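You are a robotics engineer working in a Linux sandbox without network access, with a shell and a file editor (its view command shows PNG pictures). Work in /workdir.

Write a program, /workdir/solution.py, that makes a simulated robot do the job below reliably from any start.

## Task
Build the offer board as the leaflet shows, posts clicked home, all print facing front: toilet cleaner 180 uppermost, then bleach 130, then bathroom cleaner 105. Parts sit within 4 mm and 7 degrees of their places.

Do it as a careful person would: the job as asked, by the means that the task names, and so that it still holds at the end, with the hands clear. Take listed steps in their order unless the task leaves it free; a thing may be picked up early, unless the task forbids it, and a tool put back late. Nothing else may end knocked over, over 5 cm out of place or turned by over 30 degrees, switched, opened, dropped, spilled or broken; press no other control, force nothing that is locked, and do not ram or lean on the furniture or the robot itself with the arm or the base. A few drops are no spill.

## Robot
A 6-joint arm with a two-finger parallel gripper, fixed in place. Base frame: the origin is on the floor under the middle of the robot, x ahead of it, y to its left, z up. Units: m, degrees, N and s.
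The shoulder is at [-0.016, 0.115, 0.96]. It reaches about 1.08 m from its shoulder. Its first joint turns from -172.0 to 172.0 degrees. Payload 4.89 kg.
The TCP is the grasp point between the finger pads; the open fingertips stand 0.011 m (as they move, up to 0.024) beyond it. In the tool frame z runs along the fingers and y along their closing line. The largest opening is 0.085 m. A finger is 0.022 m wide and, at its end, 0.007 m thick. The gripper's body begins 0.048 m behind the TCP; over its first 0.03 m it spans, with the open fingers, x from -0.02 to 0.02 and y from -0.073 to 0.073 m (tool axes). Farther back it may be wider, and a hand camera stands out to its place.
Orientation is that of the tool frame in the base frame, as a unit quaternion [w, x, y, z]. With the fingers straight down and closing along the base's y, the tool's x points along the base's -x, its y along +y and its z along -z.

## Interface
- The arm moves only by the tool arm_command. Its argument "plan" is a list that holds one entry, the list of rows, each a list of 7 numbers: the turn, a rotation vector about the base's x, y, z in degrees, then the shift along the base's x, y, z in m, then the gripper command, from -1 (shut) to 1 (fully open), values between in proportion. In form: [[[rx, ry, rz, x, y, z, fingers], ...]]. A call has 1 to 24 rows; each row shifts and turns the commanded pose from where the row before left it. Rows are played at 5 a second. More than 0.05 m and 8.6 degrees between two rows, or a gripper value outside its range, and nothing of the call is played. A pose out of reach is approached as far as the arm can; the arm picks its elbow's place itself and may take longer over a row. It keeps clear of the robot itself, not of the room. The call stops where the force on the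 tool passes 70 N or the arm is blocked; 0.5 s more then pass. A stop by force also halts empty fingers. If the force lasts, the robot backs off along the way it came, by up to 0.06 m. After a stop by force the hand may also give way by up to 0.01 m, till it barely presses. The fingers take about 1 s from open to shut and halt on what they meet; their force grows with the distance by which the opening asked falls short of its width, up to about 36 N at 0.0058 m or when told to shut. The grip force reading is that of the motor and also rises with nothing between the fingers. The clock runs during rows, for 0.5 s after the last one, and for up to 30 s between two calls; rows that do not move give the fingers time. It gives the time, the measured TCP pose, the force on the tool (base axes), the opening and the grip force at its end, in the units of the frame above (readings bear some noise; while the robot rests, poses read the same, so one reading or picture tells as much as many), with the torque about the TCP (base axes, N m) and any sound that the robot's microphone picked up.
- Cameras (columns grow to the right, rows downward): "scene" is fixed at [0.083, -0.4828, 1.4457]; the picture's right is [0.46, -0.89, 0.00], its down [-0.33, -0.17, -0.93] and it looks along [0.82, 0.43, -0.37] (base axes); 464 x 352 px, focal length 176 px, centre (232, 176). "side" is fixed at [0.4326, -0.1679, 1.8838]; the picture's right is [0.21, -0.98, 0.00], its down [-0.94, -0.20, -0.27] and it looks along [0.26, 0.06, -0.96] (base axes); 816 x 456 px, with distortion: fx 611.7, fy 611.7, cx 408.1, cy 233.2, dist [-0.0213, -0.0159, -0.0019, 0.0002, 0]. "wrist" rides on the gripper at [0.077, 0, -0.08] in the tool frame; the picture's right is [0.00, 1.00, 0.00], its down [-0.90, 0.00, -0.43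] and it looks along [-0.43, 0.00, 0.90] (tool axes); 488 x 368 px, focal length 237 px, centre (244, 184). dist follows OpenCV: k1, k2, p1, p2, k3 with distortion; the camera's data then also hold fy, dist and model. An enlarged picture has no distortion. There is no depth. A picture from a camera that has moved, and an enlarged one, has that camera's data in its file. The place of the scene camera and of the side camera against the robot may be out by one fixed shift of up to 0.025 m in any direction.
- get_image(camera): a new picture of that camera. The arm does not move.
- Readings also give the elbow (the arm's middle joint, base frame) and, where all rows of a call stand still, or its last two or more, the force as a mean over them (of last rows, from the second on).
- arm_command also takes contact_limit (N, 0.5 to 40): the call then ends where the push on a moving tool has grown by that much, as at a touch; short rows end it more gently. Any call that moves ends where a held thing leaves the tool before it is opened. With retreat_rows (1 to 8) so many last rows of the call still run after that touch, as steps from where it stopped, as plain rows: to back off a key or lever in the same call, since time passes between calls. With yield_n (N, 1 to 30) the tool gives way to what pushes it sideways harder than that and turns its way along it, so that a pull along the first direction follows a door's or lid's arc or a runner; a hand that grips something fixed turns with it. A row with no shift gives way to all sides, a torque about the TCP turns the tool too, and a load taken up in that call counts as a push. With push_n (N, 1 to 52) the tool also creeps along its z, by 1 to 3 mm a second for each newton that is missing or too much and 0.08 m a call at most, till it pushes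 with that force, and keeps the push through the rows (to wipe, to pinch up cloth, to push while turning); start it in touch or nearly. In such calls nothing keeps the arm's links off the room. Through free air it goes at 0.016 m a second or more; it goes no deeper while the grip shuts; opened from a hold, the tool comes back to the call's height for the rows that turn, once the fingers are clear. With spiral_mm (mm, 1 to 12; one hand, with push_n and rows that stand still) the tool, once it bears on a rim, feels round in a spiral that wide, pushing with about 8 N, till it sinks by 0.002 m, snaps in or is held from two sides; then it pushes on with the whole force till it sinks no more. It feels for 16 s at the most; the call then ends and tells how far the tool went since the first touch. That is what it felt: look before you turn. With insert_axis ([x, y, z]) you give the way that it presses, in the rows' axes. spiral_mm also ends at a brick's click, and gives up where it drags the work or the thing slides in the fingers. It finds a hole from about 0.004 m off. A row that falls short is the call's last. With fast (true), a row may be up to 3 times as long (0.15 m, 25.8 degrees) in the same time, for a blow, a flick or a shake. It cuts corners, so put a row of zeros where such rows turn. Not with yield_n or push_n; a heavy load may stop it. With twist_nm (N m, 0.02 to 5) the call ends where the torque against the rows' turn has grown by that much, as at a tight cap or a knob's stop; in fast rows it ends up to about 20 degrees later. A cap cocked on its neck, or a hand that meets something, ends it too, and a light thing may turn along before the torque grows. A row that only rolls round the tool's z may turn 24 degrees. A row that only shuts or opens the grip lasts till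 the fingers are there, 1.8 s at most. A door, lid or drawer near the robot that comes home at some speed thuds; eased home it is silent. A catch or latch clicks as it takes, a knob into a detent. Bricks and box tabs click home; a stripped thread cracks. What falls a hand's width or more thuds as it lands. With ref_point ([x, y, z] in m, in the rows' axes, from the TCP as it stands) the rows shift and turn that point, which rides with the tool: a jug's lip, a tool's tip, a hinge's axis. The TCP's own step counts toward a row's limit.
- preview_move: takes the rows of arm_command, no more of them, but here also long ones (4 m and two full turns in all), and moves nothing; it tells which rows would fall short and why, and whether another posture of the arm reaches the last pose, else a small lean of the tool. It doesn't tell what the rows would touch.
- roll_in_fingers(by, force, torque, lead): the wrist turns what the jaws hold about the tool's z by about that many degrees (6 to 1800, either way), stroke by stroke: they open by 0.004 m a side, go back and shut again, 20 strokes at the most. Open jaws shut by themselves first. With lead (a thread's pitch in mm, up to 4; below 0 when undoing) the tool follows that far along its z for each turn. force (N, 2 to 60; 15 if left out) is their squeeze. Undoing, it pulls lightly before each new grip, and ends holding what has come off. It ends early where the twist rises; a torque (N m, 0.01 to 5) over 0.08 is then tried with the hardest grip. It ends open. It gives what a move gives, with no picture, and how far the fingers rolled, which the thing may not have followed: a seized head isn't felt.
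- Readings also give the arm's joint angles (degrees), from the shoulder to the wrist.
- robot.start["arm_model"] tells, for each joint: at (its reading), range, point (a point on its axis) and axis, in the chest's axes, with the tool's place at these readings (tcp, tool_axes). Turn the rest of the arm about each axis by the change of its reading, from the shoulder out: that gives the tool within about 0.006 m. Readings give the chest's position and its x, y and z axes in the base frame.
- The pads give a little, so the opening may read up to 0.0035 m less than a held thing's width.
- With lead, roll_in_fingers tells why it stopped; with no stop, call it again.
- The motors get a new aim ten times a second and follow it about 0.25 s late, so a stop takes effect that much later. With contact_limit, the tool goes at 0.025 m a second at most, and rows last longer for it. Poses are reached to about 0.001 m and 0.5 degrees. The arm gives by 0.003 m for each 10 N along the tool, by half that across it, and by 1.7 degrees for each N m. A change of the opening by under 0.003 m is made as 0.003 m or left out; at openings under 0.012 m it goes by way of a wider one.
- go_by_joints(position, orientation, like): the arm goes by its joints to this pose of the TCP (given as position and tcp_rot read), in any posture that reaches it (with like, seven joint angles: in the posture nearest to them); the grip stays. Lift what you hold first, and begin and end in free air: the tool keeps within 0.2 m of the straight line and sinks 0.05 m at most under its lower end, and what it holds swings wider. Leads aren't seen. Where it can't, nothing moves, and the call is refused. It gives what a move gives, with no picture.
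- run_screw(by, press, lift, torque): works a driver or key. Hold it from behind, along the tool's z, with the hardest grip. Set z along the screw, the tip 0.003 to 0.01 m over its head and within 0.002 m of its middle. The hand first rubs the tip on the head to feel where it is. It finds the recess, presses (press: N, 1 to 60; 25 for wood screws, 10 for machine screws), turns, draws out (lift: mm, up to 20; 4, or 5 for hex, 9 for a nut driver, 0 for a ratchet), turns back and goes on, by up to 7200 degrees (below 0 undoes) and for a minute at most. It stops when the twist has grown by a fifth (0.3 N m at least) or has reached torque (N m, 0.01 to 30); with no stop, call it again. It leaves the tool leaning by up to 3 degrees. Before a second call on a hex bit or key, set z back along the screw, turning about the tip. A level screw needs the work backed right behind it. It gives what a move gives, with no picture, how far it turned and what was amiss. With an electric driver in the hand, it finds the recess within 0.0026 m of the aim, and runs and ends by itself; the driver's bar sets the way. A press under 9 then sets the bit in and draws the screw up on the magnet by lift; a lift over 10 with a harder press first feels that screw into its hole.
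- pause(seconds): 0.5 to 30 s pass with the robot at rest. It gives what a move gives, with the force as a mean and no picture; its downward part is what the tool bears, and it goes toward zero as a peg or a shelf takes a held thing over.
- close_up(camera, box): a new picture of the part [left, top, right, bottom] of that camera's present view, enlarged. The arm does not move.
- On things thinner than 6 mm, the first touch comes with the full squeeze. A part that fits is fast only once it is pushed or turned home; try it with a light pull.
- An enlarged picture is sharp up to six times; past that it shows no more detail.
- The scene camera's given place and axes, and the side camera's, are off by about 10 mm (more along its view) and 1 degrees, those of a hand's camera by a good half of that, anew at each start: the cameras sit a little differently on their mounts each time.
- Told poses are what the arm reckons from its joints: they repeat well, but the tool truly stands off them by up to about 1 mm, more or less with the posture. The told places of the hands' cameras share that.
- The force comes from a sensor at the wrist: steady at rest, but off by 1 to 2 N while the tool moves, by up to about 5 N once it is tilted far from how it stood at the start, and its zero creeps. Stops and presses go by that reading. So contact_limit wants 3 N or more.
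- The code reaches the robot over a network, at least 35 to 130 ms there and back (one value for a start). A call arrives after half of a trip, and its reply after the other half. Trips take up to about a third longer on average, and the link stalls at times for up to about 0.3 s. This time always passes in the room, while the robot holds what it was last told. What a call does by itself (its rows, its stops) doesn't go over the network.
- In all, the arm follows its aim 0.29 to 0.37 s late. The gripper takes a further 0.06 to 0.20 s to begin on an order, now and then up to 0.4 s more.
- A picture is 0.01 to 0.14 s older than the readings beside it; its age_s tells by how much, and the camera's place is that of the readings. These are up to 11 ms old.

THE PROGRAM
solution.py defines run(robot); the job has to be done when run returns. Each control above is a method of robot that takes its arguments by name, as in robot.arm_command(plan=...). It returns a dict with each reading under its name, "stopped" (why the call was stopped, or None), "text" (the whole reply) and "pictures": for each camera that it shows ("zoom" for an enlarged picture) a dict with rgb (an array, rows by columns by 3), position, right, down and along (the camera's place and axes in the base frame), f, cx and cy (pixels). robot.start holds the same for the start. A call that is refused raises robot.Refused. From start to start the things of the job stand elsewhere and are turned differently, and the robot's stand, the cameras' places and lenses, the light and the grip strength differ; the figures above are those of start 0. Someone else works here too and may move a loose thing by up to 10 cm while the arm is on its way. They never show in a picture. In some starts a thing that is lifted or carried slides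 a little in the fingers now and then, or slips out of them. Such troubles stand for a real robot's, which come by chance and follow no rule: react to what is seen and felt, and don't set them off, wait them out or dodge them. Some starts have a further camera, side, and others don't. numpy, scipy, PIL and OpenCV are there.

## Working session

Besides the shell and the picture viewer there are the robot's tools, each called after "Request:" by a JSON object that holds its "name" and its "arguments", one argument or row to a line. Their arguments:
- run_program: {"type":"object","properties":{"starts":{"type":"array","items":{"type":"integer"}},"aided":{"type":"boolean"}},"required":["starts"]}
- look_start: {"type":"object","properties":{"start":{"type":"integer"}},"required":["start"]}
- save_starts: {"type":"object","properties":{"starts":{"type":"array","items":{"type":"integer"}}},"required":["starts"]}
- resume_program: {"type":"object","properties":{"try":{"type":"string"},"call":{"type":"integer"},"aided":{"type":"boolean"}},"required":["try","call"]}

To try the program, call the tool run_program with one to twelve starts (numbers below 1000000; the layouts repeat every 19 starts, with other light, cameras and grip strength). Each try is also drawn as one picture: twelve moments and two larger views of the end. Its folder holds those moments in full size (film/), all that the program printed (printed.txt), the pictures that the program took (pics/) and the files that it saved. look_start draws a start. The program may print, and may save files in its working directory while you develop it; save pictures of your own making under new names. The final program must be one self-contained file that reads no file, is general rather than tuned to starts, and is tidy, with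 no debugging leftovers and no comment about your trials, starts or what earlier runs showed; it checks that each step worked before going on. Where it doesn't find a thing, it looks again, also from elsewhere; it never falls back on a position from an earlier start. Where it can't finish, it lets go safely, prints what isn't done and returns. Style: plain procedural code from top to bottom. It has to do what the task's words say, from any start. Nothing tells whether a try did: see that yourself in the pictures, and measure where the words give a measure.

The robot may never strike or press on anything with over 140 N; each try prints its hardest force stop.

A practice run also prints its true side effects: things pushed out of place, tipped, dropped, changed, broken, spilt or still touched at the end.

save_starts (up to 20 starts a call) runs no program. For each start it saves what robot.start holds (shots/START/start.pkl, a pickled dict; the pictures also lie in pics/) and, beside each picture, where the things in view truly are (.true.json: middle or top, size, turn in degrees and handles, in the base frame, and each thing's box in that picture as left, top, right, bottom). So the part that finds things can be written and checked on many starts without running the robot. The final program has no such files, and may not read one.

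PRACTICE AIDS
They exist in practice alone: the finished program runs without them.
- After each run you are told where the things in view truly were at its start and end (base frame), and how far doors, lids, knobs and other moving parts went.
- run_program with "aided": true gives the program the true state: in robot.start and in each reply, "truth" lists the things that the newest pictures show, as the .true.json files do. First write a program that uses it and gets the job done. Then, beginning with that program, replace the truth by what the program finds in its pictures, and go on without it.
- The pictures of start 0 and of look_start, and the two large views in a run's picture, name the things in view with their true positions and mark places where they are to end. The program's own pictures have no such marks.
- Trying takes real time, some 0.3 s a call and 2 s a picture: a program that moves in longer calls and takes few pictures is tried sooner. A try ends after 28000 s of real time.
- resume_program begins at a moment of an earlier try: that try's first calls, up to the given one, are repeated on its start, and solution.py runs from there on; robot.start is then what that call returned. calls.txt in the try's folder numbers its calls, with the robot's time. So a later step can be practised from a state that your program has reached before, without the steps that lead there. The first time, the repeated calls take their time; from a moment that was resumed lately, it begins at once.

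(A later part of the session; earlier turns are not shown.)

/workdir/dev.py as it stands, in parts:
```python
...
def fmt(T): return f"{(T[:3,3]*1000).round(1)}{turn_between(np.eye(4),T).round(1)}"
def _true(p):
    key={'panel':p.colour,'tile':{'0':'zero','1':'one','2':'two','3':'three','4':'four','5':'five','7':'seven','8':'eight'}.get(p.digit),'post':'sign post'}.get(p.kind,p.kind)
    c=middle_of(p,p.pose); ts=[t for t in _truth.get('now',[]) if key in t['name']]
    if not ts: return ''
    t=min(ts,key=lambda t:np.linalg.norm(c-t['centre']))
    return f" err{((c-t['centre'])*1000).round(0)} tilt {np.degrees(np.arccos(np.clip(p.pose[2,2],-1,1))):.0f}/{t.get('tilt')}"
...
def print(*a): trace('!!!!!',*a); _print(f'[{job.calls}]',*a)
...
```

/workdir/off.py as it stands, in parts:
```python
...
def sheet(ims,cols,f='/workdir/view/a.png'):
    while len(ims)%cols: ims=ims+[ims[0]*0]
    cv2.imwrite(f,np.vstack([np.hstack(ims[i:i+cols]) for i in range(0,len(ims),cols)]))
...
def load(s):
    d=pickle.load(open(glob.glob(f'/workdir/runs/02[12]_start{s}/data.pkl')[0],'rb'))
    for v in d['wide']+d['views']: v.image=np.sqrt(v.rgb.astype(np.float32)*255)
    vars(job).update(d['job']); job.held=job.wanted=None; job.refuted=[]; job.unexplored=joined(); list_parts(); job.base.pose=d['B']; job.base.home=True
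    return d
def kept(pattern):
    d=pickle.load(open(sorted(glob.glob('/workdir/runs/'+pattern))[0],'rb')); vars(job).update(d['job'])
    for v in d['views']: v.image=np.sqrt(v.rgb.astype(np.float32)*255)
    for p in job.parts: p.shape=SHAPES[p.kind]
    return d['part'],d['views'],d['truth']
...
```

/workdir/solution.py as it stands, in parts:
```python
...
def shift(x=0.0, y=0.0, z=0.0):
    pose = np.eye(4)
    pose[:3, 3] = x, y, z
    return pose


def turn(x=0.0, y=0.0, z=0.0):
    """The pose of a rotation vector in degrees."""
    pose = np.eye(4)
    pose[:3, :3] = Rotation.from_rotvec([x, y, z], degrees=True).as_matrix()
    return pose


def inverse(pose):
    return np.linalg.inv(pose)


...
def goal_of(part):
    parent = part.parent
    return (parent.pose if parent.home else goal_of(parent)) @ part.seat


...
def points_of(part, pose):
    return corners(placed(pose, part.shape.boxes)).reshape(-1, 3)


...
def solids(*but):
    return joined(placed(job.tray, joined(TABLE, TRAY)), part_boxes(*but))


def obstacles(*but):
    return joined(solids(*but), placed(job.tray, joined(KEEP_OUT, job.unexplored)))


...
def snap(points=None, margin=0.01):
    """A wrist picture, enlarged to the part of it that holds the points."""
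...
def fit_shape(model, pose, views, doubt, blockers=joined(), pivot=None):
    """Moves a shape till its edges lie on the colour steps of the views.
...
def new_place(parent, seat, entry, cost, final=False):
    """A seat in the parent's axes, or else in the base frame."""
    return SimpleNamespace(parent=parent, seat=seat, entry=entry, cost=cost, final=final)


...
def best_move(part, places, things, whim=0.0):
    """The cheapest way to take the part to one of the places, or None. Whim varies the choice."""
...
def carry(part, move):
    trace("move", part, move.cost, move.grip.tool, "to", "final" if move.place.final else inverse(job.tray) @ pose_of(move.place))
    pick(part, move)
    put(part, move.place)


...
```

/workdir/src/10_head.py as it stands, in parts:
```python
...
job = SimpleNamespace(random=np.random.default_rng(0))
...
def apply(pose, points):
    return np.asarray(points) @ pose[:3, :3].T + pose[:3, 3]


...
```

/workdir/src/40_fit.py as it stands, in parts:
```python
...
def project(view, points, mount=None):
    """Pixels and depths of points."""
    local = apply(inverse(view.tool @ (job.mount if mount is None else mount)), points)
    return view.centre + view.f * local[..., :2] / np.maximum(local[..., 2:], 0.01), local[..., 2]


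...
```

Request:
{"name": "run_program", "arguments": {
  "starts": [20,21,24,25,29,30],
  "aided": true
}}

```text
start 20: the program ran to its end; ended at 735 s after 326 calls; force stops 0; side effects: none; picture: runs/024_start20/film.png
truly, at the start (base frame, m): orange offer panel middle [0.637, 0.272, 0.774], turned 87.0 degrees; figure one tile middle [0.595, -0.295, 0.771], turned -90.0 degrees; figure zero tile middle [0.643, -0.353, 0.771], turned -90.0 degrees; figure five tile middle [0.547, -0.411, 0.771], turned -90.0 degrees; blue offer panel middle [0.725, 0.209, 0.774], turned -85.0 degrees; figure one tile middle [0.547, -0.237, 0.771], turned -90.0 degrees; figure three tile middle [0.595, -0.411, 0.771], turned -90.0 degrees; figure zero tile middle [0.643, -0.295, 0.771], turned -90.0 degrees; teal offer panel middle [0.55, 0.298, 0.774], turned 75.0 degrees; figure one tile middle [0.643, -0.411, 0.771], turned -90.0 degrees; figure eight tile middle [0.547, -0.353, 0.771], turned -90.0 degrees; figure zero tile middle [0.595, -0.237, 0.771], turned -90.0 degrees; yellow header panel middle [0.792, 0.233, 0.777], turned -90.0 degrees; post cap middle [0.519, 0.007, 0.757], turned 175.0 degrees; post cap middle [0.82, -0.205, 0.757], turned 104.0 degrees; red star middle [0.562, -0.052, 0.788], turned -90.0 degrees
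truly, at the end (base frame, m): orange offer panel middle [0.7, -0.051, 0.796], turned -90.0 degrees; figure one tile middle [0.689, -0.053, 0.843], turned -90.0 degrees; figure zero tile middle [0.643, -0.353, 0.771], turned -90.0 degrees; figure five tile middle [0.692, -0.121, 0.794], turned -90.0 degrees; blue offer panel middle [0.699, -0.051, 0.846], turned -90.0 degrees; figure one tile middle [0.692, -0.053, 0.794], turned -90.0 degrees; figure three tile middle [0.595, -0.411, 0.771], turned -90.0 degrees; figure zero tile middle [0.643, -0.295, 0.771], turned -90.0 degrees; teal offer panel middle [0.551, 0.298, 0.774], turned 75.0 degrees; figure one tile middle [0.643, -0.411, 0.771], turned -90.0 degrees; figure eight tile middle [0.547, -0.353, 0.771], turned -90.0 degrees; figure zero tile middle [0.692, -0.087, 0.794], turned -90.0 degrees; yellow header panel middle [0.792, 0.233, 0.777], turned -90.0 degrees; post cap middle [0.519, 0.007, 0.757], turned 175.0 degrees; post cap middle [0.82, -0.205, 0.757], turned 104.0 degrees; red star middle [0.562, -0.052, 0.788], turned -90.0 degrees
[325] Not done: figure 1 for the bleach, figure 3 for the bleach, figure 0 for the bleach, toilet cleaner panel, figure 1 for the toilet cleaner, figure 8 for the toilet cleaner, figure 0 for the toilet cleaner, header, cap of the left post, cap of the right post, star
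{'arm_command': 896.0, 'all': 1090, 'close_up': 42.0, 'get_image': 0.6}

start 21: the program ran to its end; ended at 998 s after 418 calls; force stops 0; side effects: none; picture: runs/024_start21/film.png
truly, at the start (base frame, m): orange offer panel middle [0.622, 0.183, 0.774], turned -90.0 degrees; figure one tile middle [0.595, -0.345, 0.771], turned -90.0 degrees; figure zero tile middle [0.643, -0.403, 0.771], turned -90.0 degrees; figure five tile middle [0.547, -0.461, 0.771], turned -90.0 degrees; blue offer panel middle [0.688, 0.212, 0.774], turned 94.0 degrees; figure one tile middle [0.547, -0.287, 0.771], turned -90.0 degrees; figure three tile middle [0.595, -0.461, 0.771], turned -90.0 degrees; figure zero tile middle [0.643, -0.345, 0.771], turned -90.0 degrees; teal offer panel middle [0.544, 0.183, 0.774], turned -90.0 degrees; figure one tile middle [0.643, -0.461, 0.771], turned -90.0 degrees; figure eight tile middle [0.547, -0.403, 0.771], turned -90.0 degrees; figure zero tile middle [0.595, -0.287, 0.771], turned -90.0 degrees; yellow header panel middle [0.792, 0.183, 0.777], turned -90.0 degrees; post cap middle [0.794, 0.029, 0.757], turned 55.0 degrees; post cap middle [0.8, -0.218, 0.757], turned -138.0 degrees; red star middle [0.562, -0.102, 0.788], turned -90.0 degrees
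truly, at the end (base frame, m): orange offer panel middle [0.699, -0.103, 0.796], turned -90.0 degrees; figure one tile middle [0.689, -0.104, 0.843], turned -90.0 degrees; figure zero tile middle [0.643, -0.403, 0.771], turned -90.0 degrees; figure five tile middle [0.689, -0.173, 0.794], turned -90.0 degrees; blue offer panel middle [0.699, -0.102, 0.846], turned -90.0 degrees; figure one tile middle [0.691, -0.104, 0.794], turned -90.0 degrees; figure three tile middle [0.689, -0.138, 0.843], turned -90.0 degrees; figure zero tile middle [0.689, -0.173, 0.843], turned -90.0 degrees; teal offer panel middle [0.699, -0.103, 0.896], turned -90.0 degrees; figure one tile middle [0.689, -0.105, 0.894], turned -90.0 degrees; figure eight tile middle [0.547, -0.403, 0.771], turned -90.0 degrees; figure zero tile middle [0.693, -0.138, 0.794], turned -90.0 degrees; yellow header panel middle [0.792, 0.183, 0.777], turned -90.0 degrees; post cap middle [0.553, 0.002, 0.757], turned 0.0 degrees; post cap middle [0.8, -0.218, 0.757], turned -138.0 degrees; red star middle [0.562, -0.102, 0.788], turned -90.0 degrees
[297] toilet cleaner panel: it is no longer where it was
[417] Not done: figure 1 for the toilet cleaner, figure 8 for the toilet cleaner, figure 0 for the toilet cleaner, header, cap of the left post, cap of the right post, star
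{'arm_command': 1189.4, 'all': 1428, 'close_up': 59.0, 'get_image': 0.5}

start 24: the program ran to its end; ended at 1054 s after 435 calls; force stops 0; side effects: none; picture: runs/024_start24/film.png
truly, at the start (base frame, m): orange offer panel middle [0.672, 0.183, 0.774], turned -90.0 degrees; figure one tile middle [0.645, -0.345, 0.771], turned -90.0 degrees; figure zero tile middle [0.693, -0.403, 0.771], turned -90.0 degrees; figure five tile middle [0.597, -0.461, 0.771], turned -90.0 degrees; blue offer panel middle [0.75, 0.183, 0.774], turned -90.0 degrees; figure one tile middle [0.597, -0.287, 0.771], turned -90.0 degrees; figure three tile middle [0.645, -0.461, 0.771], turned -90.0 degrees; figure zero tile middle [0.693, -0.345, 0.771], turned -90.0 degrees; teal offer panel middle [0.583, 0.146, 0.774], turned 82.0 degrees; figure one tile middle [0.693, -0.461, 0.771], turned -90.0 degrees; figure eight tile middle [0.597, -0.403, 0.771], turned -90.0 degrees; figure zero tile middle [0.645, -0.287, 0.771], turned -90.0 degrees; yellow header panel middle [0.842, 0.183, 0.777], turned -90.0 degrees; post cap middle [0.578, -0.009, 0.757], turned 58.0 degrees; post cap middle [0.669, -0.2, 0.757], turned -115.0 degrees; red star middle [0.612, -0.102, 0.788], turned -90.0 degrees
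truly, at the end (base frame, m): orange offer panel middle [0.749, -0.102, 0.796], turned -90.0 degrees; figure one tile middle [0.739, -0.105, 0.843], turned -90.0 degrees; figure zero tile middle [0.739, -0.171, 0.893], turned -90.0 degrees; figure five tile middle [0.74, -0.173, 0.794], turned -90.0 degrees; blue offer panel middle [0.749, -0.103, 0.846], turned -90.0 degrees; figure one tile middle [0.741, -0.104, 0.794], turned -90.0 degrees; figure three tile middle [0.739, -0.139, 0.843], turned -90.0 degrees; figure zero tile middle [0.739, -0.173, 0.843], turned -90.0 degrees; teal offer panel middle [0.749, -0.101, 0.896], turned -90.0 degrees; figure one tile middle [0.739, -0.103, 0.893], turned -90.0 degrees; figure eight tile middle [0.739, -0.137, 0.893], turned -90.0 degrees; figure zero tile middle [0.741, -0.139, 0.794], turned -90.0 degrees; yellow header panel middle [0.762, -0.102, 0.948], turned -90.0 degrees; post cap middle [0.762, -0.213, 0.97], turned -90.0 degrees; post cap middle [0.762, 0.009, 0.97], turned -90.0 degrees; red star middle [0.76, -0.102, 1.0], turned -90.0 degrees
[434] The offer board is built.
{'arm_command': 1316.5, 'all': 1563, 'close_up': 55.8, 'get_image': 0.4}

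start 25: the program ran to its end; ended at 755 s after 345 calls; force stops 0; side effects: none; picture: runs/024_start25/film.png
truly, at the start (base frame, m): orange offer panel middle [0.622, 0.283, 0.774], turned -90.0 degrees; figure one tile middle [0.595, -0.245, 0.771], turned -90.0 degrees; figure zero tile middle [0.643, -0.303, 0.771], turned -90.0 degrees; figure five tile middle [0.547, -0.361, 0.771], turned -90.0 degrees; blue offer panel middle [0.7, 0.283, 0.774], turned -90.0 degrees; figure one tile middle [0.547, -0.187, 0.771], turned -90.0 degrees; figure three tile middle [0.595, -0.361, 0.771], turned -90.0 degrees; figure zero tile middle [0.643, -0.245, 0.771], turned -90.0 degrees; teal offer panel middle [0.525, 0.331, 0.774], turned 85.0 degrees; figure one tile middle [0.643, -0.361, 0.771], turned -90.0 degrees; figure eight tile middle [0.547, -0.303, 0.771], turned -90.0 degrees; figure zero tile middle [0.595, -0.187, 0.771], turned -90.0 degrees; yellow header panel middle [0.792, 0.283, 0.777], turned -90.0 degrees; post cap middle [0.792, 0.09, 0.757], turned 159.0 degrees; post cap middle [0.601, -0.128, 0.757], turned 148.0 degrees; red star middle [0.562, -0.002, 0.788], turned -90.0 degrees
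truly, at the end (base frame, m): orange offer panel middle [0.7, -0.003, 0.796], turned -90.0 degrees; figure one tile middle [0.689, -0.004, 0.844], turned -90.0 degrees; figure zero tile middle [0.643, -0.303, 0.771], turned -90.0 degrees; figure five tile middle [0.692, -0.073, 0.794], turned -90.0 degrees; blue offer panel middle [0.699, -0.002, 0.846], turned -90.0 degrees; figure one tile middle [0.694, -0.005, 0.794], turned -90.0 degrees; figure three tile middle [0.595, -0.361, 0.771], turned -90.0 degrees; figure zero tile middle [0.643, -0.245, 0.771], turned -90.0 degrees; teal offer panel middle [0.525, 0.331, 0.774], turned 85.0 degrees; figure one tile middle [0.643, -0.361, 0.771], turned -90.0 degrees; figure eight tile middle [0.547, -0.303, 0.771], turned -90.0 degrees; figure zero tile middle [0.692, -0.039, 0.794], turned -90.0 degrees; yellow header panel middle [0.792, 0.283, 0.777], turned -90.0 degrees; post cap middle [0.552, 0.104, 0.757], turned -90.0 degrees; post cap middle [0.601, -0.128, 0.757], turned 148.0 degrees; red star middle [0.562, -0.002, 0.788], turned -90.0 degrees
[344] Not done: figure 1 for the bleach, figure 3 for the bleach, figure 0 for the bleach, toilet cleaner panel, figure 1 for the toilet cleaner, figure 8 for the toilet cleaner, figure 0 for the toilet cleaner, header, cap of the left post, cap of the right post, star
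{'arm_command': 923.7, 'all': 1124, 'close_up': 38.8, 'get_image': 0.4}

start 29: the program ran to its end; ended at 972 s after 446 calls; force stops 0; side effects: none; picture: runs/024_start29/film.png
truly, at the start (base frame, m): orange offer panel middle [0.583, 0.35, 0.774], turned -73.0 degrees; figure one tile middle [0.545, -0.195, 0.771], turned -90.0 degrees; figure zero tile middle [0.593, -0.253, 0.771], turned -90.0 degrees; figure five tile middle [0.497, -0.311, 0.771], turned -90.0 degrees; blue offer panel middle [0.657, 0.36, 0.774], turned 91.0 degrees; figure one tile middle [0.497, -0.137, 0.771], turned -90.0 degrees; figure three tile middle [0.545, -0.311, 0.771], turned -90.0 degrees; figure zero tile middle [0.593, -0.195, 0.771], turned -90.0 degrees; teal offer panel middle [0.494, 0.333, 0.774], turned -90.0 degrees; figure one tile middle [0.593, -0.311, 0.771], turned -90.0 degrees; figure eight tile middle [0.497, -0.253, 0.771], turned -90.0 degrees; figure zero tile middle [0.545, -0.137, 0.771], turned -90.0 degrees; yellow header panel middle [0.742, 0.333, 0.777], turned -90.0 degrees; post cap middle [0.496, 0.179, 0.757], turned -77.0 degrees; post cap middle [0.496, -0.08, 0.757], turned 88.0 degrees; red star middle [0.512, 0.048, 0.788], turned -90.0 degrees
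truly, at the end (base frame, m): orange offer panel middle [0.65, 0.049, 0.796], turned -90.0 degrees; figure one tile middle [0.639, 0.047, 0.843], turned -90.0 degrees; figure zero tile middle [0.593, -0.253, 0.771], turned -90.0 degrees; figure five tile middle [0.642, -0.021, 0.794], turned -90.0 degrees; blue offer panel middle [0.649, 0.049, 0.846], turned -90.0 degrees; figure one tile middle [0.642, 0.047, 0.794], turned -90.0 degrees; figure three tile middle [0.639, 0.014, 0.843], turned -90.0 degrees; figure zero tile middle [0.639, -0.021, 0.843], turned -90.0 degrees; teal offer panel middle [0.649, 0.048, 0.896], turned -90.0 degrees; figure one tile middle [0.639, 0.046, 0.893], turned -90.0 degrees; figure eight tile middle [0.497, -0.253, 0.771], turned -90.0 degrees; figure zero tile middle [0.64, 0.014, 0.794], turned -90.0 degrees; yellow header panel middle [0.742, 0.333, 0.777], turned -90.0 degrees; post cap middle [0.496, 0.179, 0.757], turned -77.0 degrees; post cap middle [0.496, -0.08, 0.757], turned 88.0 degrees; red star middle [0.512, 0.048, 0.788], turned -90.0 degrees
[120] bathroom cleaner panel: it is no longer where it was
[445] Not done: figure 1 for the toilet cleaner, figure 8 for the toilet cleaner, figure 0 for the toilet cleaner, header, cap of the left post, cap of the right post, star
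{'arm_command': 1221.8, 'all': 1451, 'close_up': 53.7, 'get_image': 0.6}

start 30: the program ran to its end; ended at 707 s after 320 calls; force stops 0; side effects: none; picture: runs/024_start30/film.png
truly, at the start (base frame, m): orange offer panel middle [0.556, 0.361, 0.774], turned -83.0 degrees; figure one tile middle [0.545, -0.245, 0.771], turned -90.0 degrees; figure zero tile middle [0.593, -0.303, 0.771], turned -90.0 degrees; figure five tile middle [0.497, -0.361, 0.771], turned -90.0 degrees; blue offer panel middle [0.65, 0.283, 0.774], turned -90.0 degrees; figure one tile middle [0.497, -0.187, 0.771], turned -90.0 degrees; figure three tile middle [0.545, -0.361, 0.771], turned -90.0 degrees; figure zero tile middle [0.593, -0.245, 0.771], turned -90.0 degrees; teal offer panel middle [0.426, 0.23, 0.755], turned 90.0 degrees; figure one tile middle [0.593, -0.361, 0.771], turned -90.0 degrees; figure eight tile middle [0.497, -0.303, 0.771], turned -90.0 degrees; figure zero tile middle [0.545, -0.187, 0.771], turned -90.0 degrees; yellow header panel middle [0.742, 0.283, 0.777], turned -90.0 degrees; post cap middle [0.557, 0.052, 0.757], turned -114.0 degrees; post cap middle [0.762, -0.098, 0.757], turned -159.0 degrees; red star middle [0.512, -0.002, 0.788], turned -90.0 degrees
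truly, at the end (base frame, m): orange offer panel middle [0.649, -0.002, 0.796], turned -90.0 degrees; figure one tile middle [0.639, -0.004, 0.843], turned -90.0 degrees; figure zero tile middle [0.593, -0.303, 0.771], turned -90.0 degrees; figure five tile middle [0.642, -0.072, 0.794], turned -90.0 degrees; blue offer panel middle [0.649, -0.002, 0.846], turned -90.0 degrees; figure one tile middle [0.639, -0.004, 0.794], turned -90.0 degrees; figure three tile middle [0.545, -0.361, 0.771], turned -90.0 degrees; figure zero tile middle [0.593, -0.245, 0.771], turned -90.0 degrees; teal offer panel middle [0.426, 0.23, 0.755], turned 90.0 degrees; figure one tile middle [0.593, -0.361, 0.771], turned -90.0 degrees; figure eight tile middle [0.497, -0.303, 0.771], turned -90.0 degrees; figure zero tile middle [0.642, -0.038, 0.794], turned -90.0 degrees; yellow header panel middle [0.742, 0.283, 0.777], turned -90.0 degrees; post cap middle [0.557, 0.052, 0.757], turned -114.0 degrees; post cap middle [0.762, -0.098, 0.757], turned -159.0 degrees; red star middle [0.512, -0.002, 0.788], turned -90.0 degrees
[319] Not done: figure 1 for the bleach, figure 3 for the bleach, figure 0 for the bleach, toilet cleaner panel, figure 1 for the toilet cleaner, figure 8 for the toilet cleaner, figure 0 for the toilet cleaner, header, cap of the left post, cap of the right post, star
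{'arm_command': 828.3, 'all': 1034, 'close_up': 45.8, 'get_image': 0.9}
```

```bash
cd /workdir && grep -n "===== figure 1 for the bleach" runs/024_start20/log.txt | head -1; awk '/===== figure 5 for the bath/{f=1} f' runs/024_start20/log.txt | grep -v "find\|seen" | cut -c1-210 | head -60
```

```text
169:[219] ===== figure 1 for the bleach [-117.  -243.2  -19.7][-0.3 -0.6  0.5] sure err[ 1.  0. -1.] tilt 1/0
[171] ===== figure 5 for the bathroom cleaner [-165.6 -359.2  -19.8][-0.3  0.3 -0.4] sure err[ 1.  0. -1.] tilt 0/0
[171] move figure 5 for the bathroom cleaner [-165.6 -359.2  -19.8][-0.3  0.3 -0.4] sure err[ 1.  0. -1.] tilt 0/0 1.73 [ 0.   7.1 49.3][113.4 113.4 -25.1] to final
[175] before grip 0.758 0.961 13.2 [-0.2 -0.2 -0. ][ 0.  -0.1  0.2] other 13.5 [-0.2 -0.3 -0. ][ 0.  -0.1  0.2]
[177] gripped 0.0047 [-1.9  0.5  1.1] [ 0.  -0.2 -0.1][-0.   0.1 -0. ]
[183] in hand 0.629 8.23 [0.8 0.3 0.4][ 0.3 -0.5  0.1]  0.642 8.94 [ 0.8 -2.6 -0.4][-2.7 -0.6  0.2]
[183] parent 0.717 18.7 [ 0.5 -0.6  0.2][-0.1 -0.   0.1]
[184] settle [-0.  -0.9  0.1] [-0.2 -0.1  0.1]
[185] settle [-0.1  0.6  0.2] [-0.2 -0.1  0.1]
[186] settle [ 0.4  0.4 -0.9] [-0.2 -0.1  0.1]
[187] settle [-0.6 -0.3  0.1] [-0.2 -0.1  0.1]
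[188] down [ 0.3  0.6 -0.3][ 0.1 -0.  -0.1] [0.2 0.4 0.1]
[189] press 0 [-1.   0.3  3.9]
[190] seated [ 0.2  0.7 -0.3][ 0.2  0.1 -0.1]
[193] left 0.733 0.545 [ 0.4  0.6 -0.3][ 0.2 -0.9  0.1]
[193] ===== figure 5 for the bathroom cleaner [-19.9 -69.3   3.3][ 0.2 -1.  -0.1] sure err[ 0.  0. -1.] tilt 1/0
[193] ===== bleach panel [ 25.7 262.  -22. ][-0.  -0.   4.5] err[ 0.  1. -1.] tilt 0/0
[202] inspected bleach panel [ 25.7 261.9 -22. ][-0.  -0.   4.5] sure err[-0.  1. -1.] tilt 0/0
[202] move bleach panel [ 25.7 261.9 -22. ][-0.  -0.   4.5] sure err[-0.  1. -1.] tilt 0/0 0.31 [ -0.  -18.   48.9][127.3 127.3  -0. ] to final
[204] before grip 0.581 0.776 20.7 [-0.1 -0.1  0.3][0.  0.2 0. ] other 20.8 [-0.1 -0.   0.3][0.  0.2 0. ]
[206] gripped 0.0039 [-0.6 -0.4  0.5] [0.1 0.4 0.1][-0.1 -0.1  0. ]
[211] in hand 0.659 12.6 [-0.  -0.8  0. ][-0.2  0.3  0. ]  0.678 13.2 [-0.  -0.6  0.2][ 0.8  0.2 -0.2]
[211] parent 0.834 6.57 [ 0.2  0.  -0. ][ 0.  0. -0.]
[212] settle [-0.2  0.1 -0.5] [ 0.1  0.1 -0.2]
[214] down [-0.1 -0.8 -0.2][-0.2  0.1  0.2] [ 0.  -0.2  1.7]
[215] press -0.1 [-0.2  0.2  4.2]
[216] seated [ 0.1 -0.8  0.3][0.1 0.1 0.1]
[219] left 0.532 0.79 [ 0.3 -0.1  0.3][ 0.2 -0.9  0. ]
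[219] ===== bleach panel [ 0.3  0.3 50.7][ 0.2 -0.9 -0.1] sure err[ 1. -0. -0.] tilt 1/1
[219] ===== figure 1 for the bleach [-117.  -243.2  -19.7][-0.3 -0.6  0.5] sure err[ 1.  0. -1.] tilt 1/0
[219] move figure 1 for the bleach [-117.  -243.2  -19.7][-0.3 -0.6  0.5] sure err[ 1.  0. -1.] tilt 1/0 1.12 [-0.   2.9 46.6][ 122.  -122.    10.7] to final
[223] before grip 0.703 0.98 13.1 [-0.  -0.1 -0. ][-0.  -0.1 -1.4] other 13.4 [-0.1 -0.1  0. ][-0.1 -0.1 -1.5]
[225] gripped 0.0047 [-2.1  0.6  0.7] [-0.1  0.5  1.1][-0.3  0.3 -0.3]
[229] in hand 0.531 6.02 [0.1 0.2 0. ][ 0.2  0.3 -0.2]  0.565 6.99 [ 0.2  1.7 -1.1][ 1.5  0.2 -0.1]
[229] parent 0.612 10.9 [-0.  0. -0.][-0.   0.  -0.1]
[230] settle [-0.9  0.1 -0. ] [-0.2 -0.1  0.4]
[231] settle [-0.  -0.5 -0. ] [-0.2 -0.1  0.4]
[232] settle [0.6 0.2 0.2] [-0.2 -0.1  0.4]
[233] settle [-0.7  0.1 -0.1] [-0.2 -0.1  0.4]
[234] down [ 0.  -0.2 -0.3][ 0.2  0.2 -0.4] [-0.2  0.4  1.3]
[235] press -0.1 [-1.   0.7  4.7]
[236] seated [ 0.1 -0.2 -0.3][ 0.2  0.1 -0.4]
[239] left 0.401 -0.209 [-0.2 -0.8 -0.1][ 0.3 -1.1  0.9]
[239] ===== figure 1 for the bleach [-20.5  -1.8  53.1][ 0.3  0.1 -0.6] err[ 3. -0.  0.] tilt 0/9
[246] inspected figure 1 for the bleach [-19.8  -1.2  53.2][ 0.  -8.4 -0. ] sure err[1. 0. 0.] tilt 8/9
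[249] down [3.1 1.2 0.5][ 0.1 -8.3 -0.2] [-0.5  0.6  0.8]
[250] press -0.1 [-0.8  0.8  4.2]
[251] pushed False 0.534
[253] left 0.832 0.693 [ 0.9  0.7 -0.2][ 0.  -8.9  0.2]
[253] ===== figure 1 for the bleach [-19.7  -1.   53.2][ 0.  -8.9  0. ] sure err[1. 1. 0.] tilt 9/9
[256] down [2.9 1.6 0.7][ 0.1 -8.8 -0.1] [-0.4 -0.   1. ]
[257] press -0.1 [-1.1  0.5  4.7]
[258] pushed False 0.684
[260] left 0.85 0.697 [ 1.   0.7 -0.2][-0.  -9.1  0.2]
[260] ===== figure 1 for the bleach [-19.7  -1.   53.2][-0. -9. -0.] sure err[1. 1. 0.] tilt 9/9
[264] down [1.2 0.8 0.5][-0.  -9.2  0.4] [-0.7  0.3  0.8]
[265] press -0.1 [-0.9  0.4  4. ]
[266] pushed False 0.829
[268] left 0.812 0.699 [ 0.8  0.6 -0.2][ 0.  -8.9  0.1]
[268] ===== figure 1 for the bleach [-19.8  -1.1  53.2][ 0.  -8.9 -0. ] sure err[1. 1. 0.] tilt 9/9
[271] down [0.9 0.9 0.8][ 0.  -9.   0.4] [-0.4 -0.1  0.3]
```

View /workdir/runs/024_start24/film.png

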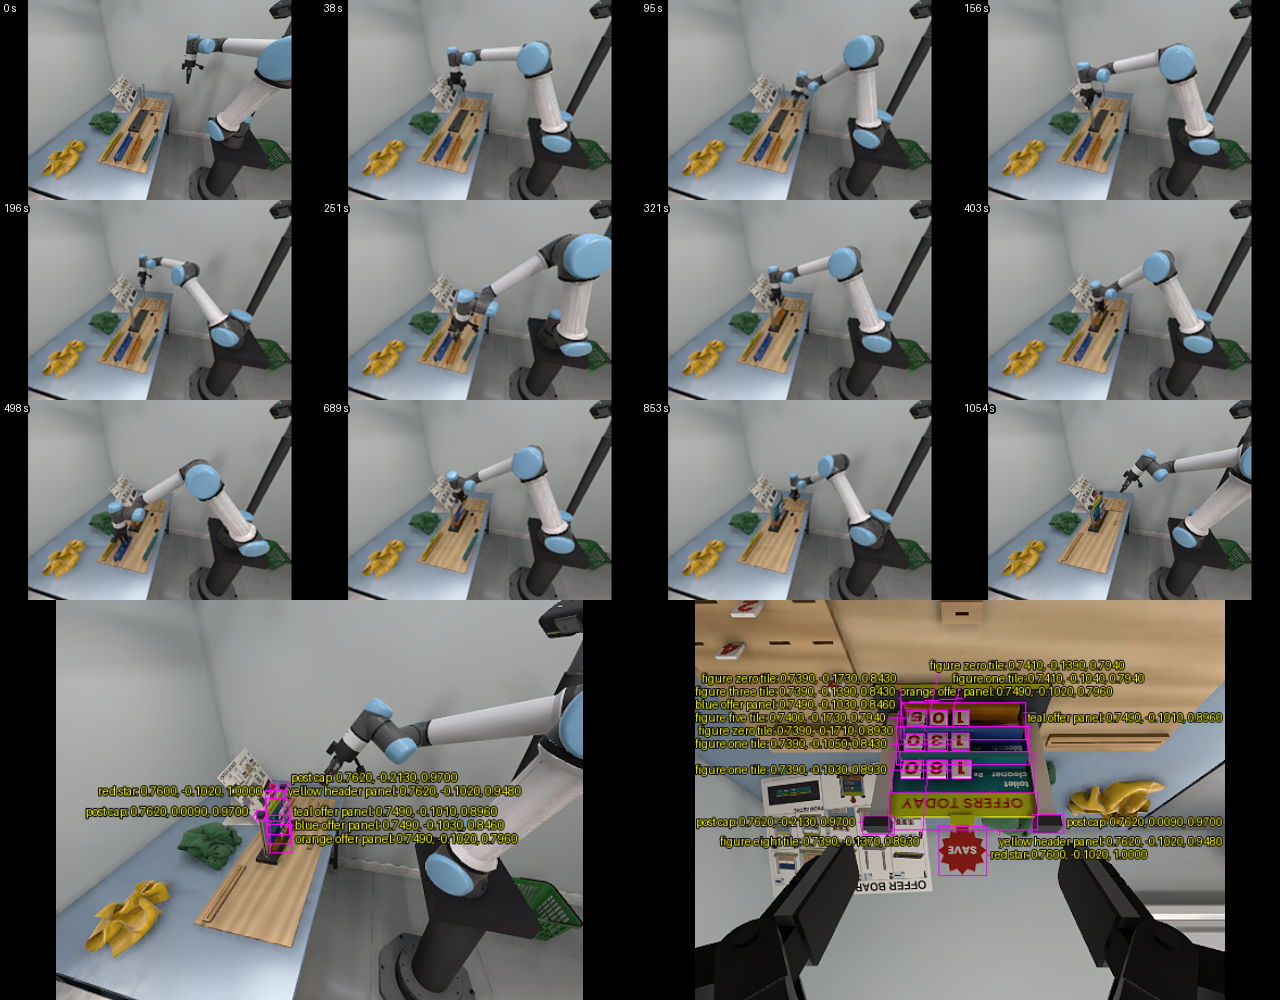

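```bash
cd /workdir && for s in 24 21 29 20 25 30; do echo "== $s"; grep " end " runs/024_start$s/log.txt | sed -E 's/.*end ([^[]*)\[.*err(.*)/\1 \2/' | grep -v '\]\[' | awk '{printf "%s; ", $0}' | sed 's/figure //g; s/for the //g; s/ cleaner//g; s/  */ /g'; echo; done; grep -E "left |seated|===== figure" runs/024_start24/log.txt | sed -n 9,50p | cut -c1-150; python - <<'E'
import pickle,glob
d=pickle.load(open(sorted(glob.glob('/workdir/runs/024_start24/k*_left.pkl'))[-1],'rb'))
for t in d['truth']: print(t)
E
```

```text
== 24
bathroom panel [-1. -1. 0.] tilt 0/0; 1 bathroom [-0. -1. 0.] tilt 0/0; 0 bathroom [-0. 0. 0.] tilt 0/0; 5 bathroom [1. 0. 0.] tilt 0/7; bleach panel [-0. 0. -0.] tilt 0/1; 1 bleach [2. 0. 1.] tilt 0/9; 3 bleach [2. 0. 1.] tilt 0/9; 0 bleach [2. 0. 1.] tilt 0/9; toilet panel [-0. -1. -1.] tilt 1/1; 1 toilet [ 2. -1. 0.] tilt 1/9; 8 toilet [ 2. -1. 0.] tilt 1/9; 0 toilet [ 2. -1. 0.] tilt 1/9; header [-1. 1. -1.] tilt 0/1; cap of the left post [ 0. 0. -1.] tilt 0/0; cap of the right post [ 1. 1. -1.] tilt 0/0; star [ 1. 1. -1.] tilt 0/2; 
== 21
bathroom panel [-0. 0. -0.] tilt 0/0; 1 bathroom [ 0. -1. -0.] tilt 0/0; 0 bathroom [-2. -1. -0.] tilt 0/7; 5 bathroom [ 2. 0. -0.] tilt 0/7; bleach panel [-0. -1. -1.] tilt 0/1; 1 bleach [ 2. -1. 0.] tilt 0/9; 3 bleach [ 2. -1. 0.] tilt 0/9; 0 bleach [3. 0. 0.] tilt 0/9; toilet panel [-0. -0. -0.] tilt 0/1; 1 toilet [ 1. -1. -1.] tilt 9/9; 8 toilet [-1. -1. -0.] tilt 0/0; 0 toilet [-0. -1. -0.] tilt 0/0; header [ 0. -1. -0.] tilt 0/0; cap of the left post [-0. -1. -1.] tilt 0/0; cap of the right post [-0. 1. -2.] tilt 0/0; star [-0. -0. -0.] tilt 0/0; 
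== 29
bathroom panel [-0. -0. -0.] tilt 0/0; 1 bathroom [-0. -0. -0.] tilt 0/0; 0 bathroom [ 2. -1. -0.] tilt 0/7; 5 bathroom [-0. -0. -0.] tilt 0/0; bleach panel [ 0. -0. -1.] tilt 0/1; 1 bleach [ 3. -0. 0.] tilt 0/9; 3 bleach [ 2. -1. 0.] tilt 0/9; 0 bleach [ 2. -0. 0.] tilt 0/9; toilet panel [ 0. 2. -0.] tilt 0/1; 1 toilet [0. 0. 1.] tilt 9/9; 8 toilet [-0. 0. -1.] tilt 0/0; 0 toilet [ 0. 0. -1.] tilt 0/0; header [-0. 0. -0.] tilt 0/0; cap of the left post [-0. 0. -1.] tilt 0/0; cap of the right post [ 0. 0. -1.] tilt 0/0; star [-0. 1. -1.] tilt 0/0; 
== 20
bathroom panel [ 0. -0. -0.] tilt 0/0; 1 bathroom [ 1. -0. -0.] tilt 0/0; 0 bathroom [ 1. -0. -0.] tilt 0/0; 5 bathroom [ 1. -0. -0.] tilt 0/0; bleach panel [ 1. -0. -1.] tilt 0/1; 1 bleach [1. 0. 0.] tilt 9/9; 3 bleach [ 1. 0. -1.] tilt 1/0; 0 bleach [ 0. 1. -0.] tilt 0/0; toilet panel [-0. 0. -1.] tilt 0/0; 1 toilet [ 1. 0. -1.] tilt 0/0; 8 toilet [ 1. 0. -1.] tilt 1/0; 0 toilet [ 1. 0. -0.] tilt 0/0; header [-0. 1. -1.] tilt 0/0; cap of the left post [ 0. 0. -1.] tilt 0/0; cap of the right post [ 0. 1. -1.] tilt 0/0; star [ 0. 0. -1.] tilt 0/0; 
== 25
bathroom panel [-0. 1. 0.] tilt 0/0; 1 bathroom [-2. 1. 0.] tilt 0/7; 0 bathroom [0. 1. 0.] tilt 0/0; 5 bathroom [-0. 1. 0.] tilt 0/0; bleach panel [ 1. -1. -0.] tilt 0/1; 1 bleach [ 0. 0. -0.] tilt 9/9; 3 bleach [ 1. 0. -0.] tilt 1/0; 0 bleach [ 0. 1. -0.] tilt 0/0; toilet panel [-0. 1. -0.] tilt 0/0; 1 toilet [ 1. 0. -0.] tilt 1/0; 8 toilet [ 0. 1. -0.] tilt 0/0; 0 toilet [0. 1. 0.] tilt 0/0; header [ 0. 1. -0.] tilt 0/0; cap of the left post [ 0. 1. -0.] tilt 0/0; cap of the right post [ 0. -0. -2.] tilt 0/0; star [-0. 0. -0.] tilt 0/0; 
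== 30
bathroom panel [-0. 0. 0.] tilt 0/0; 1 bathroom [2. 0. 0.] tilt 0/7; 0 bathroom [-1. 0. 0.] tilt 0/0; 5 bathroom [-1. 0. 0.] tilt 0/0; bleach panel [ 0. 1. -0.] tilt 0/1; 1 bleach [ 1. -0. 1.] tilt 9/9; 3 bleach [ 0. 0. -0.] tilt 1/0; 0 bleach [ 0. 0. -0.] tilt 0/0; toilet panel [ 0. 0. -0.] tilt 90/90; 1 toilet [-0. 0. 0.] tilt 0/0; 8 toilet [0. 0. 0.] tilt 0/0; 0 toilet [-0. 0. 0.] tilt 0/0; header [ 0. -0. -0.] tilt 0/0; cap of the left post [ 0. -0. -0.] tilt 0/0; cap of the right post [-0. 0. -0.] tilt 0/0; star [ 0. 0. -0.] tilt 0/0; 
[59] seated [0.2 0.1 1.3][ 0.1 -0.1 -0. ]
[62] left 0.729 0.117 [ 0.1 -0.1  1. ][ 0.1  0.1 -0.1]
[62] ===== left post [  0.1 110.7 -13.8][ 0.1  0.1 -0.1] sure
[76] left 0.704 0.0954 [-0.1  0.1 -0.3][ 0.1  0.2 -0.3]
[76] ===== left post [ -0.  110.9 -15.1][ 0.1  0.2 -0.4] sure
[91] seated [-0.2 -0.1  1.8][ 0.1 -0.   0.2]
[94] left 0.704 0.0749 [-0.2 -0.   0.6][-0.   0.3  0.3]
[107] left 0.742 0.138 [-0.4  0.1 -0.5][-0.   0.3  0.5]
[131] seated [ 0.1 -0.1  1.1][ 0.4 -0.3  0.1]
[134] left 0.592 0.836 [0.2 0.1 1.5][ 0.4 -0.2  0.3]
[134] ===== figure 1 for the bathroom cleaner [-165.5 -184.8  -19.8][-0.1  0.6  0. ] sure err[-0.  1. -0.] tilt 1/0
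[153] seated [-0.3  0.3  2.4][-0.1 -0.5  0.1]
[156] left 0.737 0.845 [-0.3 -0.4  2. ][-0.4 -0.4  0.2]
[156] ===== figure 1 for the bathroom cleaner [-21.   -3.    5.2][-0.4 -0.3  0.3] sure err[-0. -0.  2.] tilt 0/0
[156] ===== figure 0 for the bathroom cleaner [-116.2 -184.9  -19.8][-0.1 -1.3  0.1] sure err[ 0.  1. -0.] tilt 1/0
[172] seated [ 0.2 -0.5  0.3][-0.2 -0.1 -0.2]
[175] left 0.765 0.92 [ 0.  -0.2  0.9][-0.2 -0.  -0.1]
[175] ===== figure 0 for the bathroom cleaner [-21.2 -36.8   4.4][-0.3  0.  -0.2] sure err[-0.  1.  1.] tilt 0/0
[175] ===== figure 5 for the bathroom cleaner [-165.2 -359.2  -19.9][-0.1  0.3 -0.5] sure err[ 0.  0. -0.] tilt 0/0
[190] seated [0.5 1.  0.2][ 0.4 -0.   0.1]
[193] left 0.641 0.862 [-0.   1.   0.8][0.2 0.6 0.5]
[193] ===== figure 5 for the bathroom cleaner [-21.3 -70.5   4.4][0.1 0.6 0.4] sure err[-0.  1.  1.] tilt 1/1
[219] seated [-0.3 -0.5  0.4][ 0. -0.  0.]
[222] left 0.466 0.855 [-0.6 -0.1  0.2][ 0.2 -0.3 -0. ]
[222] ===== figure 1 for the bleach [-116.2 -243.1  -19.8][-0.3 -1.1  0.7] sure err[ 1.  0. -0.] tilt 1/0
[236] seated [-0.1  0.7  0.5][ 0.1  0.1 -0.1]
[239] left 0.766 0.402 [1.  0.5 0.1][ 0.3 -5.5  0.2]
[239] ===== figure 1 for the bleach [-19.9  -2.   53.2][ 0.3 -5.6  0.1] sure err[ 0.  0. -0.] tilt 6/6
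[239] ===== figure 3 for the bleach [-116.6 -359.2  -20. ][-0.2 -0.8  0.8] sure err[ 0.  0. -0.] tilt 1/0
[253] seated [-0.4 -0.4 -0.6][ 0.2 -0.3  0. ]
[256] left 0.662 0.253 [-0.2  0.6  0.1][-0.2 -2.8 -0.3]
[256] ===== figure 3 for the bleach [-20.8 -37.8  52.4][ 0.2 -0.5  0.4] err[ 1. -1. -1.] tilt 1/3
[263] ===== figure 0 for the bleach [ -69.1 -242.7  -19.8][0.1 0.1 0.5] sure err[ 0.  1. -0.] tilt 0/0
[278] seated [ 0.3 -0.4  0.3][ 0.   0.1 -0. ]
[281] left 0.746 0.544 [ 0.8 -0.1  0.3][-0.2 -5.6 -0.1]
[281] ===== figure 0 for the bleach [-19.7 -71.2  53.1][-0.1 -6.   0. ] sure err[ 0.  0. -0.] tilt 6/6
[305] seated [ 0.1 -0.1  1. ][-0.1  0.1 -0.3]
[308] left 0.388 0.822 [-1.1  0.   1.2][ 0.1  0.2 -0.4]
[308] ===== figure 1 for the toilet cleaner [ -68.6 -359.   -20. ][ 0.1 -0.6  0.7] sure err[ 0.  0. -0.] tilt 1/0
[322] seated [ 0.5 -0.2 -0.5][-0.2  0.2  0. ]
[325] left 0.867 0.477 [ 0.8  0.3 -0. ][-0.5 -7.9  0.1]
[325] ===== figure 1 for the toilet cleaner [-19.8  -1.8 103. ][-0.5 -8.1  0. ] sure err[ 0. -0. -1.] tilt 8/8
{'name': 'orange offer panel', 'centre': [0.749, -0.102, 0.796], 'size': [0.215, 0.03, 0.05], 'yaw': -90.0, 'tilt': 0, 'foot_top_z': [0.771, 0.821]}
{'name': 'figure one tile', 'centre': [0.739, -0.105, 0.843], 'size': [0.026, 0.005, 0.04], 'yaw': -90.0, 'tilt': 9, 'foot_top_z': [0.823, 0.864]}
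{'name': 'figure zero tile', 'centre': [0.739, -0.171, 0.893], 'size': [0.026, 0.005, 0.04], 'yaw': -90.0, 'tilt': 9, 'foot_top_z': [0.873, 0.914]}
{'name': 'figure five tile', 'centre': [0.74, -0.173, 0.794], 'size': [0.026, 0.005, 0.04], 'yaw': -90.0, 'tilt': 7, 'foot_top_z': [0.774, 0.814]}
{'name': 'blue offer panel', 'centre': [0.749, -0.103, 0.846], 'size': [0.215, 0.03, 0.05], 'yaw': -90.0, 'tilt': 1, 'foot_top_z': [0.82, 0.871]}
{'name': 'figure one tile', 'centre': [0.741, -0.104, 0.794], 'size': [0.026, 0.005, 0.04], 'yaw': -90.0, 'tilt': 0, 'foot_top_z': [0.774, 0.814]}
{'name': 'figure three tile', 'centre': [0.739, -0.139, 0.843], 'size': [0.026, 0.005, 0.04], 'yaw': -90.0, 'tilt': 9, 'foot_top_z': [0.823, 0.864]}
{'name': 'figure zero tile', 'centre': [0.739, -0.173, 0.843], 'size': [0.026, 0.005, 0.04], 'yaw': -90.0, 'tilt': 9, 'foot_top_z': [0.823, 0.864]}
{'name': 'teal offer panel', 'centre': [0.749, -0.101, 0.896], 'size': [0.215, 0.03, 0.05], 'yaw': -90.0, 'tilt': 1, 'foot_top_z': [0.87, 0.921]}
{'name': 'figure one tile', 'centre': [0.739, -0.103, 0.893], 'size': [0.026, 0.005, 0.04], 'yaw': -90.0, 'tilt': 9, 'foot_top_z': [0.873, 0.914]}
{'name': 'figure eight tile', 'centre': [0.739, -0.137, 0.893], 'size': [0.026, 0.005, 0.04], 'yaw': -90.0, 'tilt': 9, 'foot_top_z': [0.873, 0.914]}
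{'name': 'figure zero tile', 'centre': [0.741, -0.139, 0.794], 'size': [0.026, 0.005, 0.04], 'yaw': -90.0, 'tilt': 0, 'foot_top_z': [0.774, 0.814]}
{'name': 'yellow header panel', 'centre': [0.762, -0.102, 0.948], 'size': [0.215, 0.014, 0.053], 'yaw': -90.0, 'tilt': 1, 'foot_top_z': [0.921, 0.974]}
{'name': 'post cap', 'centre': [0.762, -0.213, 0.97], 'size': [0.032, 0.024, 0.016], 'yaw': -90.0, 'tilt': 0, 'foot_top_z': [0.962, 0.978]}
{'name': 'post cap', 'centre': [0.762, 0.009, 0.97], 'size': [0.032, 0.024, 0.016], 'yaw': -90.0, 'tilt': 0, 'foot_top_z': [0.962, 0.978]}
{'name': 'red star', 'centre': [0.76, -0.102, 1.0], 'size': [0.06, 0.004, 0.074], 'yaw': -90.0, 'tilt': 2, 'foot_top_z': [0.963, 1.037]}
```

```bash
cd /workdir && cat > /tmp/v1.py <<'E'
exec(open('/workdir/off.py').read())
ims=[]
for pat in ['024_start20/k0229_hand.pkl','024_start20/k0183_hand.pkl','024_start20/k0253_left.pkl','024_start20/k0246_inspect.pkl']:
    p,vs,tr=kept(pat)
    for v in vs:
        T=v.tool@job.in_hand if 'hand' in pat else p.pose
        c=project(v,apply(T,(0,0,0.012)))[0]; d=project(v,apply(T,(0,0,0.012)))[1]; r=0.032*v.f/d
        M=np.array([[-250/r,0,250+250/r*c[0]],[0,-250/r,250+250/r*c[1]]])
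        ims.append(cv2.warpAffine(v.rgb[:,:,::-1],M,(500,500),flags=cv2.INTER_CUBIC))
sheet(ims,3)
E
python /tmp/v1.py
```

```text
(no output)
```

View /workdir/view/a.png

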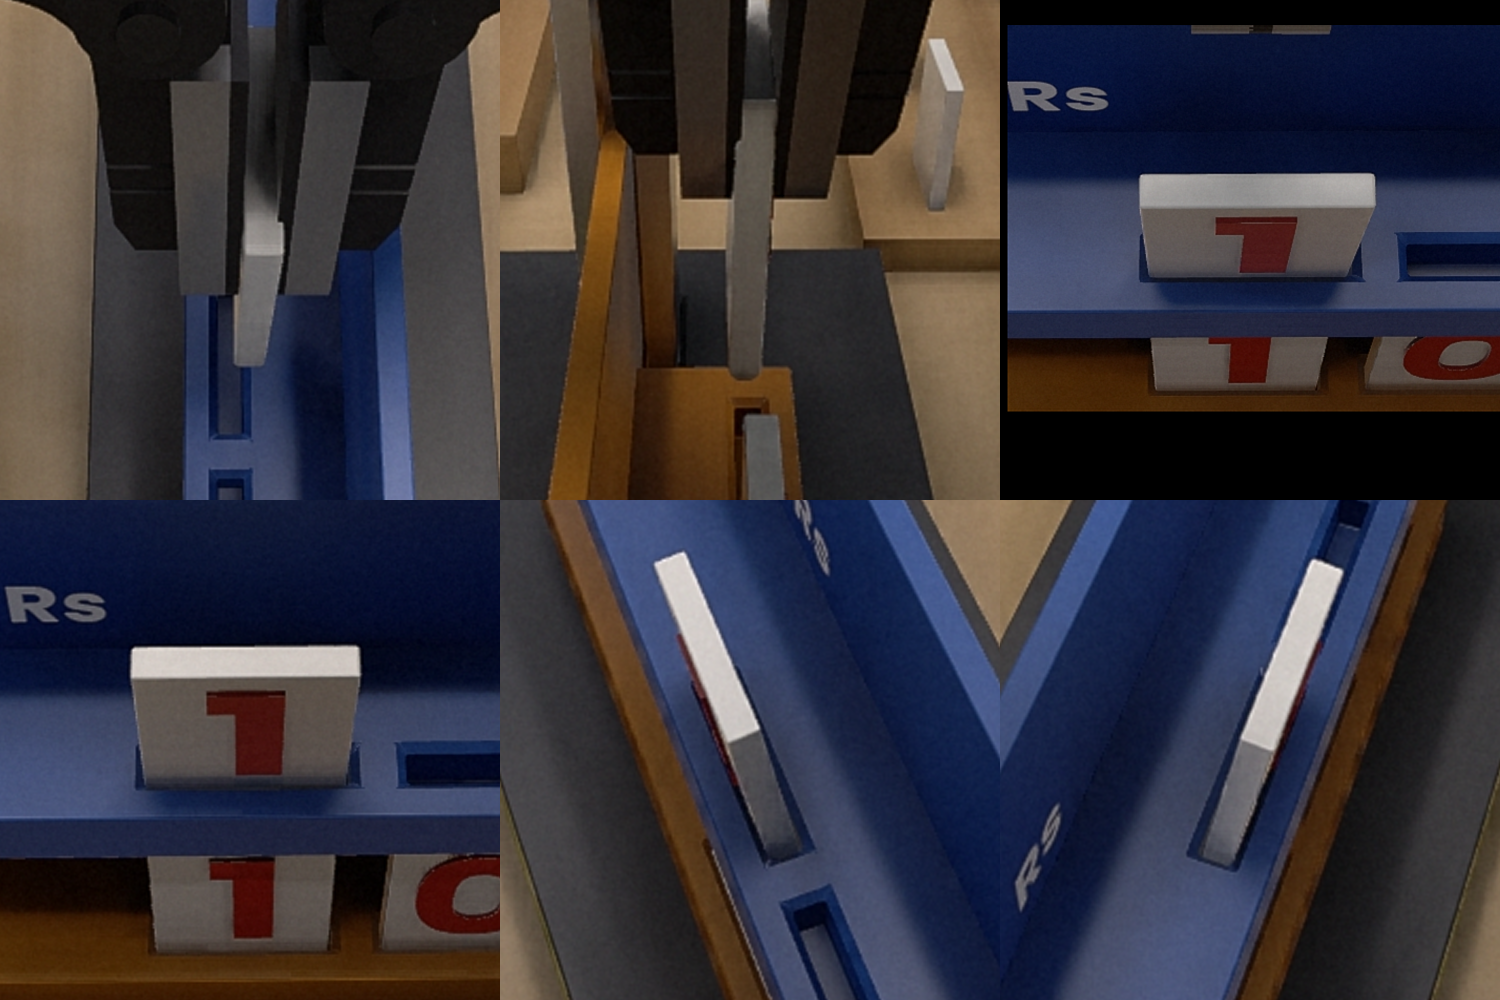

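```bash
cd /workdir && cat > exp.py <<'E'
RESUME='024_start20/ck0219.pkl'
def lean_of(part,view):
    fits=[fit_shape(part.shape,goal_of(part)@turn(y=a),[view],(0.7,1.2,0.7,0.5,2,0.7),solids(part),goal_of(part)) for a in (-8,-4,0,4,8)]
    f=max(fits,key=lambda f:f.evidence); return f
def build():
    tiles=[p for p in job.parts if p.kind=='tile' and p.parent and p.parent.colour=='blue']
    for part,lean in zip(tiles,(1.5,3,5.5)):
        job.wanted=part
        pl=new_place(part.parent,part.seat@shift(z=0.0035)@turn(y=lean)@shift(z=-0.0035),part.entry,0,True)
        move=best_move(part,[pl],obstacles(part)); carry(part,move)
        for k,w in enumerate((0.5,2,5,15,30)):
            v=snap(points_of(part,part.pose),0.015); f=lean_of(part,v); part.pose=f.pose
            print('lean',lean,k,round(f.support,2),fmt(inverse(job.base.pose)@f.pose),_true(part))
            job.robot.pause(seconds=w)
        part.home=True
E
cat src/*.py dev.py exp.py > solution.py; sed -n 217,221p runs/024_start20/calls.txt | cut -c1-150
```

```text
217 537.2 s arm_command
218 540.5 s arm_command
219 540.6 s close_up
220 546.7 s arm_command
221 552.2 s arm_command
```

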